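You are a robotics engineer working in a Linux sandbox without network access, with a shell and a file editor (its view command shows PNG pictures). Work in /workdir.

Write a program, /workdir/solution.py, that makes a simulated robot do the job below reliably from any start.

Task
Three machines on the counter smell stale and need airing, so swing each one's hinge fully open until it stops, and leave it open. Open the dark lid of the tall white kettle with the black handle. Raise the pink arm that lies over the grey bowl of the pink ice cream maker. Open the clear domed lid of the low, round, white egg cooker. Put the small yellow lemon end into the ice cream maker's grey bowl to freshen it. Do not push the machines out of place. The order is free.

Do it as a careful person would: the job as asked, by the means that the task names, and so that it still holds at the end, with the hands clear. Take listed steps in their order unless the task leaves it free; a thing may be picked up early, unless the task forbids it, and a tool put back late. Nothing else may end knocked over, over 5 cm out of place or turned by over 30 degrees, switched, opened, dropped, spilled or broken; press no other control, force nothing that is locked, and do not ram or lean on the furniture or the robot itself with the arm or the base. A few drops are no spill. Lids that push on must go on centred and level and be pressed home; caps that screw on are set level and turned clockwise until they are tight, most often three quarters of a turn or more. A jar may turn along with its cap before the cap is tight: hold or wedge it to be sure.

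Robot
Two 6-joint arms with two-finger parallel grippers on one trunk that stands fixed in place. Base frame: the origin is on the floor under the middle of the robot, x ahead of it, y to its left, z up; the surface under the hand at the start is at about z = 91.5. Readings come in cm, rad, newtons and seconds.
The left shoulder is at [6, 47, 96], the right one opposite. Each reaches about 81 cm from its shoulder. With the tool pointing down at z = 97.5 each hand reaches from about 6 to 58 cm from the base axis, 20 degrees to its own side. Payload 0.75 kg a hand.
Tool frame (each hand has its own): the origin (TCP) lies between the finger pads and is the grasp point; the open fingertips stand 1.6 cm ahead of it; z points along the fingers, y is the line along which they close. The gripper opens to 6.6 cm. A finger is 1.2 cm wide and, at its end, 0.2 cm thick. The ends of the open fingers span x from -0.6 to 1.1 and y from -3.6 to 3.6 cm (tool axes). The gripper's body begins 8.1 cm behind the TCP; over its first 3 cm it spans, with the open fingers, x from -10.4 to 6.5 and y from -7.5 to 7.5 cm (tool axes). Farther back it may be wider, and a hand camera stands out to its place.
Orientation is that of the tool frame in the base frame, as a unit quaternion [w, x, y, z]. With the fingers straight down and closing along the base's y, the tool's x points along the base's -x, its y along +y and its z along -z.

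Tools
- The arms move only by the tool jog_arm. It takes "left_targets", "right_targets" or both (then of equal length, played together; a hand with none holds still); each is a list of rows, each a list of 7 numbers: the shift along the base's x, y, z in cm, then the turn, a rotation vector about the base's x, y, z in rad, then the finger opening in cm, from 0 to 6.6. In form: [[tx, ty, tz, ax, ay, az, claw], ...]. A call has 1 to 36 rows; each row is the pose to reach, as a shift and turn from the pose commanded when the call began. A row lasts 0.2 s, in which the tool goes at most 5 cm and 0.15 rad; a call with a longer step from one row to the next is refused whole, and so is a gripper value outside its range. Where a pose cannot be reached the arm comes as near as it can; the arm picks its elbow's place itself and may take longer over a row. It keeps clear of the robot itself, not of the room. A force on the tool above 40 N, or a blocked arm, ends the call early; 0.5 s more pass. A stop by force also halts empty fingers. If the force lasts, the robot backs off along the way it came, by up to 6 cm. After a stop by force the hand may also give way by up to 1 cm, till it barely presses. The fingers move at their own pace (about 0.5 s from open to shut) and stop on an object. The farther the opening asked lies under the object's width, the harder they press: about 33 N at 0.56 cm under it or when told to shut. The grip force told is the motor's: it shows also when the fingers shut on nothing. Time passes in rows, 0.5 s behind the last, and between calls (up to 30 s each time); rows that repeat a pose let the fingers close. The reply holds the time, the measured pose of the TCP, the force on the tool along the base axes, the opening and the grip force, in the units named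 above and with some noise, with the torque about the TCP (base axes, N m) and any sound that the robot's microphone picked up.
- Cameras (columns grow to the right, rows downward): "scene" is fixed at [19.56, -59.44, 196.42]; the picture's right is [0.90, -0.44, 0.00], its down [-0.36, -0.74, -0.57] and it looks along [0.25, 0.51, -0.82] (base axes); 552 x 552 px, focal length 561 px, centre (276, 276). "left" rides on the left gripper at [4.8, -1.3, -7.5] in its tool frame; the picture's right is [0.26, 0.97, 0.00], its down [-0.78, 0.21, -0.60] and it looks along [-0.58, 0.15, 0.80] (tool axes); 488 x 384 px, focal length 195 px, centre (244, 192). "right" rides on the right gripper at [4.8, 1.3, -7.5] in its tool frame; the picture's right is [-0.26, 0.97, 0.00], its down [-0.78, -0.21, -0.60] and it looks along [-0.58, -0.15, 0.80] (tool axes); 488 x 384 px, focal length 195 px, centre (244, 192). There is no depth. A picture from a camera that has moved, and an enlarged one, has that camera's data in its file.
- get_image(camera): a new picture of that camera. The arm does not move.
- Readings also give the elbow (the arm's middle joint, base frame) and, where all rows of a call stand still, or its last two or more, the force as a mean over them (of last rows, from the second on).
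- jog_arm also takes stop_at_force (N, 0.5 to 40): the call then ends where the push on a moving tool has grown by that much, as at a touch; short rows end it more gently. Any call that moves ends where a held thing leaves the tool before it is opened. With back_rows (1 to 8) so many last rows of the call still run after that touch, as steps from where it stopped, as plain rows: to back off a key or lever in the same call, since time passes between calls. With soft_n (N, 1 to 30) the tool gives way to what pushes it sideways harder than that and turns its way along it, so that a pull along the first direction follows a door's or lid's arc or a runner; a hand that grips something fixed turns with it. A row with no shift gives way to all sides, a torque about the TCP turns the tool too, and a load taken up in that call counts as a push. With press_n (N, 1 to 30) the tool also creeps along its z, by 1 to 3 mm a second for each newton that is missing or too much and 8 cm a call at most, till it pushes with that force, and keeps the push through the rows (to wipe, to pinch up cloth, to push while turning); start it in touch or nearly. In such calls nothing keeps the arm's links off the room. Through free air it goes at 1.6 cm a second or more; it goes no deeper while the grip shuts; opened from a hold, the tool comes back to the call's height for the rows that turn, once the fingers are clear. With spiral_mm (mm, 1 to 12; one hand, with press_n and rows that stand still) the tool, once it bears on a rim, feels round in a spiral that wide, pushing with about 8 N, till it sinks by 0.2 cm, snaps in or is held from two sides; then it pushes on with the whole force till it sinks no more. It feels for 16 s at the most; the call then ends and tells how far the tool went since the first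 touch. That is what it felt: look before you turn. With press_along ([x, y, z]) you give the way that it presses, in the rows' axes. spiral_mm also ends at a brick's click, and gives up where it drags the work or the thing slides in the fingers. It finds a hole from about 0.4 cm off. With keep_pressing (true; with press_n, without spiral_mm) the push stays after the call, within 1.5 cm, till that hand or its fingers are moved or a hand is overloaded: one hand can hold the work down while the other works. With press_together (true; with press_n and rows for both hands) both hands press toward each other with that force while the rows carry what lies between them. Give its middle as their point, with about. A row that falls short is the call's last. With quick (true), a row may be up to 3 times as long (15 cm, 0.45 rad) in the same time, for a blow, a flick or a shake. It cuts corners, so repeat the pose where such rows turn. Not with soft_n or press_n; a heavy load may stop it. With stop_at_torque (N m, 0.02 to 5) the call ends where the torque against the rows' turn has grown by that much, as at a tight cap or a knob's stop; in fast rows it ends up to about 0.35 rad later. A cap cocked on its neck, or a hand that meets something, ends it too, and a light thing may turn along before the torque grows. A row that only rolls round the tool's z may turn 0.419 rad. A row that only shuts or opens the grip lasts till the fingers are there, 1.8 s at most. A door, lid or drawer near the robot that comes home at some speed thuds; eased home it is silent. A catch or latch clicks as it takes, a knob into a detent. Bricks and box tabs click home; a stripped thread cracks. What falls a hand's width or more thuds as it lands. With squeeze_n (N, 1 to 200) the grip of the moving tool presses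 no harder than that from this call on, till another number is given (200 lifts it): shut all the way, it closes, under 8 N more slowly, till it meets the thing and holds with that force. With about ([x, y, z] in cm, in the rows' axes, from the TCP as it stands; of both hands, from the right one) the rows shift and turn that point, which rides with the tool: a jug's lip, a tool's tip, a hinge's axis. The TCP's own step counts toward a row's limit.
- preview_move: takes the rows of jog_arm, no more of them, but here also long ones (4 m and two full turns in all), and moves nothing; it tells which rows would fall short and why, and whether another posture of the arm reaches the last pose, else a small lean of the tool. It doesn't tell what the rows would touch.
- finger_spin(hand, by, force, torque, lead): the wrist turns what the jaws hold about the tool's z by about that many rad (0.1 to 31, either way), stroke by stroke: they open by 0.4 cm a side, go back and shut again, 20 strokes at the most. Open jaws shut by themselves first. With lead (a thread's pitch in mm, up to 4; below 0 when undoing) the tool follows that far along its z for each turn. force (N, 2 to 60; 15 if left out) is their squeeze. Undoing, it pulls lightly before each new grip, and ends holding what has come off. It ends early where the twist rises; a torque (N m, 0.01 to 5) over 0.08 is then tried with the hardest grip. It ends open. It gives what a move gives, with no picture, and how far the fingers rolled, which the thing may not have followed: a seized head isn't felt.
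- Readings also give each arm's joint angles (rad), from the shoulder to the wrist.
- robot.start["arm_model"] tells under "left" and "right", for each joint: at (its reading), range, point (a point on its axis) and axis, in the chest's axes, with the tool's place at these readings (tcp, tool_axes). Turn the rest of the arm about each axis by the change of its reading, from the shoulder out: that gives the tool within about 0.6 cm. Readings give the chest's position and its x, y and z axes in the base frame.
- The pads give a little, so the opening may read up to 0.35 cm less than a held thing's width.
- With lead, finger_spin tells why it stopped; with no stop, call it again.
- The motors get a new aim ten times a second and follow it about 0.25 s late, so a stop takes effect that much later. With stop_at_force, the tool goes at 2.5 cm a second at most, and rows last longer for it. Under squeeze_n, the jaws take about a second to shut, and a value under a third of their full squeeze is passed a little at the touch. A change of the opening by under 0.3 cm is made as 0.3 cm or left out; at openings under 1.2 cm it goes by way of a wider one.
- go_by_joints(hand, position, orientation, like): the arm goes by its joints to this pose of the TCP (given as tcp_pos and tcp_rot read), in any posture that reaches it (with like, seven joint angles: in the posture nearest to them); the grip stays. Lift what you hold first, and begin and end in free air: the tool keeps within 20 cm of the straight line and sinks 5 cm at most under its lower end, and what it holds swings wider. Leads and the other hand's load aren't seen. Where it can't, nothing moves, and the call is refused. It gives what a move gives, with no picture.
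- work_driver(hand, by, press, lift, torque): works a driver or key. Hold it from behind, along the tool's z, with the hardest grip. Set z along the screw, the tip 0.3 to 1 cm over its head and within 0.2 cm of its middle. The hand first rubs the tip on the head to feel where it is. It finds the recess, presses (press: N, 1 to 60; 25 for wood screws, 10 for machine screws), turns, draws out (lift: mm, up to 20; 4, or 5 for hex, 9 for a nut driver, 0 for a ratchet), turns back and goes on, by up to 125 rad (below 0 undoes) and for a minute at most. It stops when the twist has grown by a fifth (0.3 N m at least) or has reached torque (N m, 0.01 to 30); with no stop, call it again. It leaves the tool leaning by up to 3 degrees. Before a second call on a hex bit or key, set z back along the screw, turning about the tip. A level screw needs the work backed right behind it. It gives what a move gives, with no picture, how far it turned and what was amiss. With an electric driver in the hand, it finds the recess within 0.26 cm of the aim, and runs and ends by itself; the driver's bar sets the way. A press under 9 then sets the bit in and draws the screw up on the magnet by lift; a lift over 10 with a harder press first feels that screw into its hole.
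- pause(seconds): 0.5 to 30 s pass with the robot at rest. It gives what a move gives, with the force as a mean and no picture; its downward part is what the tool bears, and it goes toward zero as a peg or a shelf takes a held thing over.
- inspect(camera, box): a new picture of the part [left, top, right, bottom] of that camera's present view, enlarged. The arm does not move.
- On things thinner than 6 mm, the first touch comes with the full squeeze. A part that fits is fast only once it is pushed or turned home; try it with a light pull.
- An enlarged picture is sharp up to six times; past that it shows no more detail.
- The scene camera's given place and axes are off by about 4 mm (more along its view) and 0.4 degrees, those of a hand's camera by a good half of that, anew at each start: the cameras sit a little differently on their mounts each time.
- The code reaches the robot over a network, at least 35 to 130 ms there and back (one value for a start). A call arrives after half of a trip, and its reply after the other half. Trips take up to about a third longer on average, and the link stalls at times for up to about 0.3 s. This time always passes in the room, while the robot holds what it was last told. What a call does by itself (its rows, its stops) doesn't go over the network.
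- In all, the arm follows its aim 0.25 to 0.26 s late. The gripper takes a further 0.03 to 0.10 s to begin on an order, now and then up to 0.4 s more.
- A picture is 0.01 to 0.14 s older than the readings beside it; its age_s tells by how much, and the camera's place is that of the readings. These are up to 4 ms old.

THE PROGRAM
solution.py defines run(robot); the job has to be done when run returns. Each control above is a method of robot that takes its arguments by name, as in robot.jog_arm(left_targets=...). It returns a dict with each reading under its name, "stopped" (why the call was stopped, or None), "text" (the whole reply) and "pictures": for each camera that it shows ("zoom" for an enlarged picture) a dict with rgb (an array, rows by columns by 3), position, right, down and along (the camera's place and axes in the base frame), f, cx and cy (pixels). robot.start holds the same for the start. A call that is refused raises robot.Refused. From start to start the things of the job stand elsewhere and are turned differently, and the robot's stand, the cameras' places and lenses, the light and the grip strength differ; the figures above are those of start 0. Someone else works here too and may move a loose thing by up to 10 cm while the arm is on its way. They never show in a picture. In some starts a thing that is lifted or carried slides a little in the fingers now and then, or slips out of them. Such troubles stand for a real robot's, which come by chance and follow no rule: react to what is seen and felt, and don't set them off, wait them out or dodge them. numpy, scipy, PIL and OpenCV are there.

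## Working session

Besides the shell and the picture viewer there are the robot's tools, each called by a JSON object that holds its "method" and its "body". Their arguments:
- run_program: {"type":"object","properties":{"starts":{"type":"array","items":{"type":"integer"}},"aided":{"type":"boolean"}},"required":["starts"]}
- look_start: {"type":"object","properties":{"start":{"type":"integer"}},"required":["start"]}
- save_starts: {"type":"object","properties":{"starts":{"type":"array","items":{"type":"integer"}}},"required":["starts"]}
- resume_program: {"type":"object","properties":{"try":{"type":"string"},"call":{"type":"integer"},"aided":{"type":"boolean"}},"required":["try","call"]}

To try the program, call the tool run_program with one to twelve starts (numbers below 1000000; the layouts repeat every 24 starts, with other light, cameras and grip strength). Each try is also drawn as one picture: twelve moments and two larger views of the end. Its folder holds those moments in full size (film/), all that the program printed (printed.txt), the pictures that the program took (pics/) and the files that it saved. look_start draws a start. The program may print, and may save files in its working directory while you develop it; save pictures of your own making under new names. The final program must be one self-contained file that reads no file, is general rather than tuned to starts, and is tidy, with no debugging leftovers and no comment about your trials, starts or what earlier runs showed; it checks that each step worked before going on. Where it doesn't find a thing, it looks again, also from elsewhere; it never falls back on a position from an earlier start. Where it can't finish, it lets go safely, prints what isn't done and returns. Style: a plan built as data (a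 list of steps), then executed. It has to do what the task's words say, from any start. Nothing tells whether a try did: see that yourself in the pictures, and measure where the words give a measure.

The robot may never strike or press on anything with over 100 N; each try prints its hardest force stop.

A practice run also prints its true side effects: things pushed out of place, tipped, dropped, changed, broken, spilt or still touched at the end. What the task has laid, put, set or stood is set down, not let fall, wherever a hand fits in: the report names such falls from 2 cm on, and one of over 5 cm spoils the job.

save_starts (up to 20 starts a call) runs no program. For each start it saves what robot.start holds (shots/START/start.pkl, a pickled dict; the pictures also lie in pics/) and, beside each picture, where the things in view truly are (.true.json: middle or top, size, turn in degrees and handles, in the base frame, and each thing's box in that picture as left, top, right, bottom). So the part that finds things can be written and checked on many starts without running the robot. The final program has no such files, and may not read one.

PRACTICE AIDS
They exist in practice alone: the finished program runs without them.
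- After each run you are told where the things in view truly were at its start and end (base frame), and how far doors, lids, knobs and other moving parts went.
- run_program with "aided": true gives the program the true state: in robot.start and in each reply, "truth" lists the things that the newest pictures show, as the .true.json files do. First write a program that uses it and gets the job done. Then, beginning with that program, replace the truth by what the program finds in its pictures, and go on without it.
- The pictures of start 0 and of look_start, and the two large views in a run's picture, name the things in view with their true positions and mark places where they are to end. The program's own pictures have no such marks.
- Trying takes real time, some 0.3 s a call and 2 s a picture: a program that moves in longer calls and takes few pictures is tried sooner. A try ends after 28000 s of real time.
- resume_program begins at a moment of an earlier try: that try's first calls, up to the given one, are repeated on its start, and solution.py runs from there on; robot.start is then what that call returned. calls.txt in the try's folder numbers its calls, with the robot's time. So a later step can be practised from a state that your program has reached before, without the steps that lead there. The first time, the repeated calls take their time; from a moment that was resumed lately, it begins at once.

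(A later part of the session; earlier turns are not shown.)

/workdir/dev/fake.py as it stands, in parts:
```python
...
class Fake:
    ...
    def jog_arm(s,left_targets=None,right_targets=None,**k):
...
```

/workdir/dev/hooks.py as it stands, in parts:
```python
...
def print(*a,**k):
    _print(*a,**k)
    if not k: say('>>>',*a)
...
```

```bash
cd /workdir; cat > dev/e11.py <<'E'
import numpy as np
from scipy.spatial.transform import Rotation
FORCES=(10,4)
def run(robot):
    a=robot.start
    z=Rotation.from_quat(a['right_tcp_rot'],scalar_first=True).as_matrix()[:,2]
    out=[]
    def go(d,n,**k):
        r=robot.jog_arm(right_targets=[list(-z*d*(i+1)/n)+[0,0,0,0] for i in range(n)],**k)
        out.append(f"z{r['right_tcp_pos'][2]:.1f} w{r['right_width']} f{r['right_finger_force']}")
        return r['stopped']
    go(0,4,squeeze_n=FORCES[0])
    for f in FORCES: go(0,4,squeeze_n=f)
    go(.9,9)
    for i in range(14):
        s=go(1.5 if i<10 else 0,2 if i<10 else 15)
        if s: out.append(s[:60]);break
    print(' | '.join(out))
E
cp dev/e11.py solution.py
```

```text
(no output)
```

{"method": "resume_program", "body": {"try": "023_start46", "call": 80}}

```text
start 46: the program ran to its end; ended at 214 s after 9 calls; force stops 0; side effects: none; picture: runs/024_start46/film.png
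truly, at the start (base frame, cm): kettle lid middle [42.3, 12.2, 111.4], turned to -0.0 degrees (shut 0.0, open 82.0); ice cream maker arm middle [57.5, -38.0, 112.1], turned to -0.0 degrees (shut 0.0, open 95.0); egg cooker lid middle [41.9, -11.0, 104.7], turned to -0.0 degrees (shut 0.0, open 100.0); lemon end middle [34.2, -35.7, 92.6], turned -17.0 degrees; freezer bowl middle [52.1, -38.0, 103.0], turned -90.0 degrees; brown egg middle [32.0, -52.1, 94.1], turned 57.0 degrees; brown egg middle [38.4, -52.1, 94.1], turned 57.0 degrees; brown egg middle [32.0, -57.3, 94.1], turned 57.0 degrees; carrot end middle [36.0, 37.5, 93.5], turned 90.0 degrees; ice cream maker switch middle [43.6, -43.2, 94.9], turned to -0.0 degrees (shut 0.0, open 18.0); brown egg middle [38.4, -57.3, 94.1], turned 57.0 degrees; egg tray middle [35.5, -57.0, 92.6], turned 90.0 degrees; scrap dish middle [36.0, 35.5, 93.3], turned 90.0 degrees; brown egg middle [32.0, -62.5, 94.1], turned 57.0 degrees; brown egg middle [38.4, -62.5, 94.1], turned 57.0 degrees; ice cream dasher middle [54.0, -38.0, 103.5], turned to 0.0 degrees (shut 0.0, open 360.0)
truly, at the end (base frame, cm): kettle lid middle [42.3, 7.0, 117.1], turned to 81.9 degrees (shut 0.0, open 82.0); ice cream maker arm middle [66.3, -38.0, 118.9], turned to 95.0 degrees (shut 0.0, open 95.0); egg cooker lid middle [57.9, -10.9, 107.1], turned to 100.0 degrees (shut 0.0, open 100.0); lemon end middle [34.0, -35.8, 92.6], turned -16.0 degrees; freezer bowl middle [52.1, -38.0, 103.0], turned -90.0 degrees; ice cream maker switch middle [43.6, -43.2, 94.9], turned to -0.0 degrees (shut 0.0, open 18.0); brown egg middle [32.0, -52.1, 94.1], turned 57.0 degrees; brown egg middle [38.4, -52.1, 94.1], turned 57.0 degrees; egg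 tray middle [35.5, -57.0, 92.6], turned 90.0 degrees; ice cream maker middle [55.0, -38.0, 101.0], turned -90.0 degrees; brown egg middle [38.4, -57.3, 94.1], turned 57.0 degrees; egg cooker switch middle [33.5, -10.9, 94.1], turned to -0.0 degrees (shut 0.0, open 18.0); carrot end middle [36.0, 37.5, 93.5], turned 90.0 degrees; egg cooker middle [42.9, -10.9, 95.3], turned -90.0 degrees; brown egg middle [32.0, -62.5, 94.1], turned 57.0 degrees; scrap dish middle [36.0, 35.5, 93.3], turned 90.0 degrees
truly, parts that move: kettle lid turns from 0 (shut) to 82 (open) degrees: -0 at the start, -0 to 82 on the way, 81.9 at the end; ice cream maker arm turns from 0 (shut) to 95 (open) degrees: -0 at the start, -0 to 95 on the way, 95 at the end; egg cooker lid turns from 0 (shut) to 100 (open) degrees: -0 at the start, -0 to 100 on the way, 100 at the end; ice cream maker switch turns from 0 (shut) to 18 (open) degrees: -0 at the start, -0 to -0 on the way, -0 at the end; ice cream dasher turns from 0 (shut) to 360 (open) degrees: 0 at the start, 0 to 0 on the way, -0 at the end; popcorn popper hood turns from 0 (shut) to 95 (open) degrees: -0 at the start, -0 to -0 on the way, -0 at the end; popcorn popper switch turns from 0 (shut) to 18 (open) degrees: -0 at the start, -0 to -0 on the way, -0 at the end; kettle switch turns from 0 (shut) to 14 (open) degrees: -0 at the start, -0 to -0 on the way, 0 at the end
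z93.1 w3.77 f9.2 | z93.1 w3.77 f8.6 | z93.1 w3.82 f4.6 | z93.2 w3.82 f4.9 | z94.2 w3.82 f4.3 | z95.7 w3.82 f4.3 | z97.2 w3.82 f4.6 | z98.8 w3.43 f0.1 | z98.9 w2.16 f0.0 | stopped in row 1 (right hand): the held thing left the tool;
```

```bash
cd /workdir; sed 's/FORCES=(10,4)/FORCES=(5,5)/' dev/e11.py > solution.py
```

```text
(no output)
```

{"method": "resume_program", "body": {"try": "023_start46", "call": 80}}

```text
start 46: the program ran to its end; ended at 235 s after 18 calls; force stops 0; side effects: scrap is still touched; picture: runs/025_start46/film.png
truly, at the start (base frame, cm): kettle lid middle [42.3, 12.2, 111.4], turned to -0.0 degrees (shut 0.0, open 82.0); ice cream maker arm middle [57.5, -38.0, 112.1], turned to -0.0 degrees (shut 0.0, open 95.0); egg cooker lid middle [41.9, -11.0, 104.7], turned to -0.0 degrees (shut 0.0, open 100.0); lemon end middle [34.2, -35.7, 92.6], turned -17.0 degrees; freezer bowl middle [52.1, -38.0, 103.0], turned -90.0 degrees; brown egg middle [32.0, -52.1, 94.1], turned 57.0 degrees; brown egg middle [38.4, -52.1, 94.1], turned 57.0 degrees; brown egg middle [32.0, -57.3, 94.1], turned 57.0 degrees; carrot end middle [36.0, 37.5, 93.5], turned 90.0 degrees; ice cream maker switch middle [43.6, -43.2, 94.9], turned to -0.0 degrees (shut 0.0, open 18.0); brown egg middle [38.4, -57.3, 94.1], turned 57.0 degrees; egg tray middle [35.5, -57.0, 92.6], turned 90.0 degrees; scrap dish middle [36.0, 35.5, 93.3], turned 90.0 degrees; brown egg middle [32.0, -62.5, 94.1], turned 57.0 degrees; brown egg middle [38.4, -62.5, 94.1], turned 57.0 degrees; ice cream dasher middle [54.0, -38.0, 103.5], turned to 0.0 degrees (shut 0.0, open 360.0)
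truly, at the end (base frame, cm): kettle lid middle [42.3, 7.0, 117.1], turned to 81.9 degrees (shut 0.0, open 82.0); ice cream maker arm middle [66.3, -38.0, 118.9], turned to 95.0 degrees (shut 0.0, open 95.0); egg cooker lid middle [57.9, -10.9, 107.1], turned to 100.0 degrees (shut 0.0, open 100.0); lemon end middle [34.4, -35.2, 107.6], turned -16.0 degrees; freezer bowl middle [52.1, -38.0, 103.0], turned -90.0 degrees; ice cream maker switch middle [43.6, -43.2, 94.9], turned to -0.0 degrees (shut 0.0, open 18.0); brown egg middle [32.0, -52.1, 94.1], turned 57.0 degrees; brown egg middle [38.4, -52.1, 94.1], turned 57.0 degrees; ice cream maker middle [55.0, -38.0, 101.0], turned -90.0 degrees; brown egg middle [32.0, -57.3, 94.1], turned 57.0 degrees; carrot end middle [36.0, 37.5, 93.5], turned 90.0 degrees; brown egg middle [38.4, -57.3, 94.1], turned 57.0 degrees; egg tray middle [35.5, -57.0, 92.6], turned 90.0 degrees; scrap dish middle [36.0, 35.5, 93.3], turned 90.0 degrees; egg cooker switch middle [33.5, -10.9, 94.1], turned to -0.0 degrees (shut 0.0, open 18.0); ice cream dasher middle [58.0, -38.0, 123.2], turned to -0.0 degrees (shut 0.0, open 360.0)
truly, parts that move: kettle lid turns from 0 (shut) to 82 (open) degrees: -0 at the start, -0 to 81.9 on the way, 81.9 at the end; ice cream maker arm turns from 0 (shut) to 95 (open) degrees: -0 at the start, -0 to 95 on the way, 95 at the end; egg cooker lid turns from 0 (shut) to 100 (open) degrees: -0 at the start, -0 to 100 on the way, 100 at the end; ice cream maker switch turns from 0 (shut) to 18 (open) degrees: -0 at the start, -0 to -0 on the way, -0 at the end; ice cream dasher turns from 0 (shut) to 360 (open) degrees: 0 at the start, 0 to 0 on the way, -0 at the end; egg cooker switch turns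 from 0 (shut) to 18 (open) degrees: -0 at the start, -0 to -0 on the way, -0 at the end
z93.1 w6.32 f4.5 | z93.1 w6.32 f3.8 | z93.1 w6.32 f4.0 | z93.1 w4.06 f0.1 | z94.2 w3.85 f3.1 | z95.7 w3.85 f3.1 | z97.2 w3.85 f3.2 | z98.7 w3.85 f3.6 | z100.2 w3.85 f3.3 | z101.7 w3.85 f3.5 | z103.3 w3.85 f3.6 | z104.7 w3.85 f3.4 | z106.2 w3.85 f3.4 | z107.8 w3.85 f3.6 | z108.0 w3.85 f3.4 | z108.0 w3.85 f3.8 | z108.1 w3.85 f3.4 | z108.1 w3.85 f4.1
```

```bash
cd /workdir; cp dev/final_v1.py solution.py
```

```text
(no output)
```

```bash
cd /workdir; cmp solution.py runs/023_start55/solution.py && cmp solution.py runs/022_start40/solution.py && echo "identical to the tested file"; grep -nE "truth|pickle|open\(|imwrite|imread" solution.py; grep -n "#" solution.py | cut -c1-130; head -8 solution.py
```

```text
identical to the tested file
20:# ---------------------------------------------------------------- geometry
21:# Lengths are in cm. A pose is a 4 x 4 matrix. Angles are in degrees, except
22:# for joint angles and rotation vectors.
131:# ------------------------------------------------------------------ things
132:# A machine's own frame stands on the counter under its round middle, with x
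133:# toward the hinge and y along it, so that a lid opens by turning about +y.
215:# --------------------------------------------------------------- the robot
273:# ------------------------------------------------------------------ vision
522:# -------------------------------------------------------------------- arms
528:WIDE = 6.6                                                 # the fingers' full opening
529:GENTLE, SNUG, FIRM = 4, 10, 15                             # grips, in newtons
530:SAG = np.radians([0, 0.65, 0.33, 0, -0.1, 0])              # how far each joint gives to the arm's weight
531:FRICTION = np.radians([0.1, 0.8, 0.42, 0.2, 0.28, 0.2])    # how far it trails its aim
532:JOINT_ERROR = np.radians([2.5, 1.5, 1.5, 4.5, 3, 4.5])     # how far off its reading may be
650:# ------------------------------------------------------- seeing and moving
833:# -------------------------------------------------------------------- lids
834:# A stroke moves a lid on from any angle under its limit. It gives its tool
835:# poses for a heading, from one clear of the machine to one clear of it again.
956:# --------------------------------------------------------------- the lemon
1121:# ---------------------------------------------------------------- the plan
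1167:    *reversed(LID_STEPS),  # Once more, to make sure that all three still stand open.
"""Air the kettle, the egg cooker and the ice cream maker, and put the lemon end into the maker's bowl.

The machines are found by laying the outlines of their shapes on the cameras' pictures. The same fit tells
each lid's angle and how far the arms truly are from their readings. PLAN, at the end, lists the steps;
each has its own check by sight and is tried again until that check is met.
"""
from collections import deque
from contextlib import suppress
```

View /workdir/runs/023_start55/film.png

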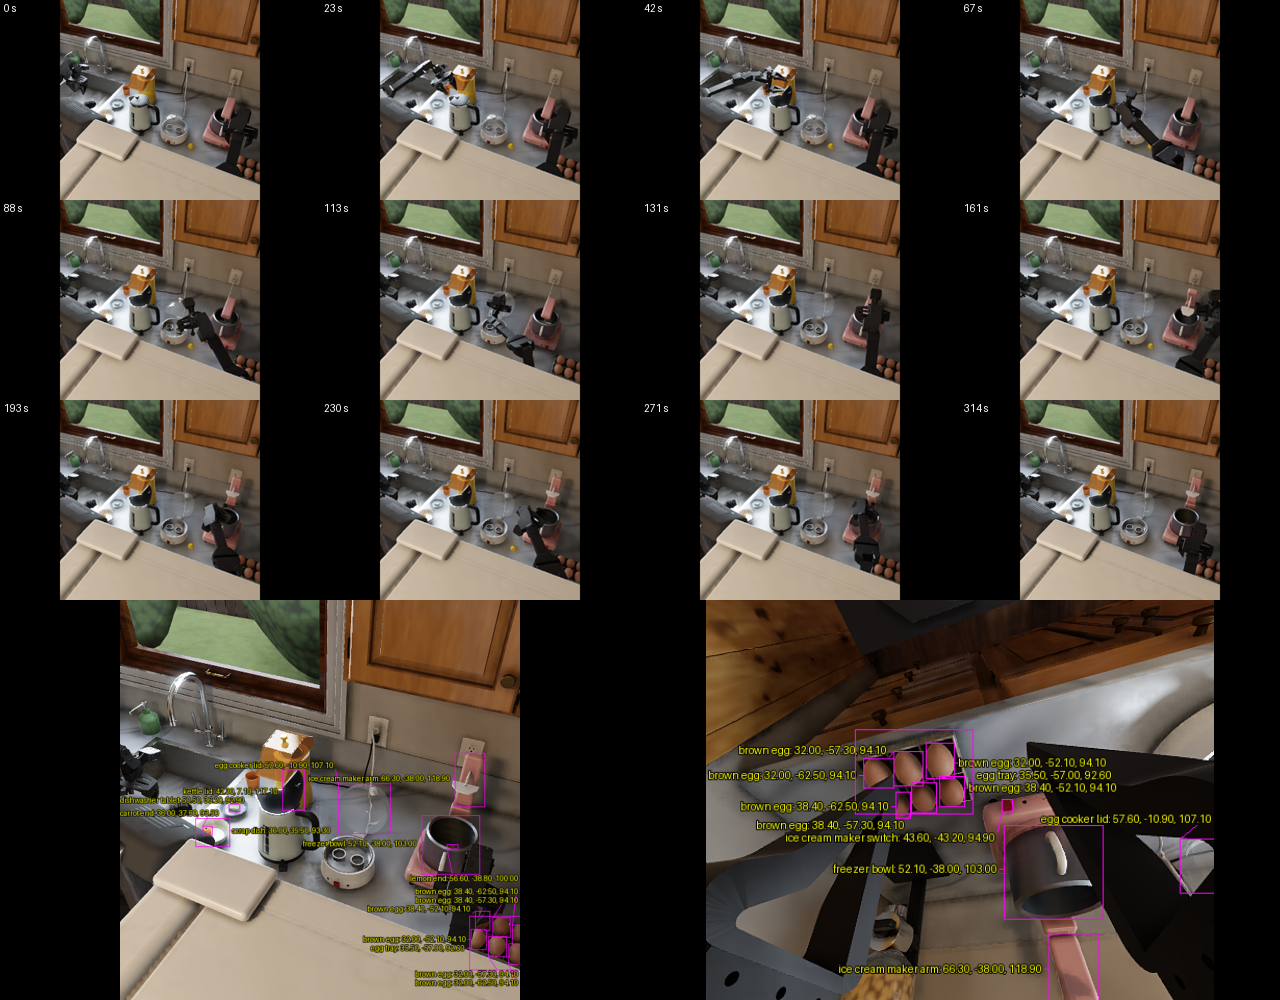

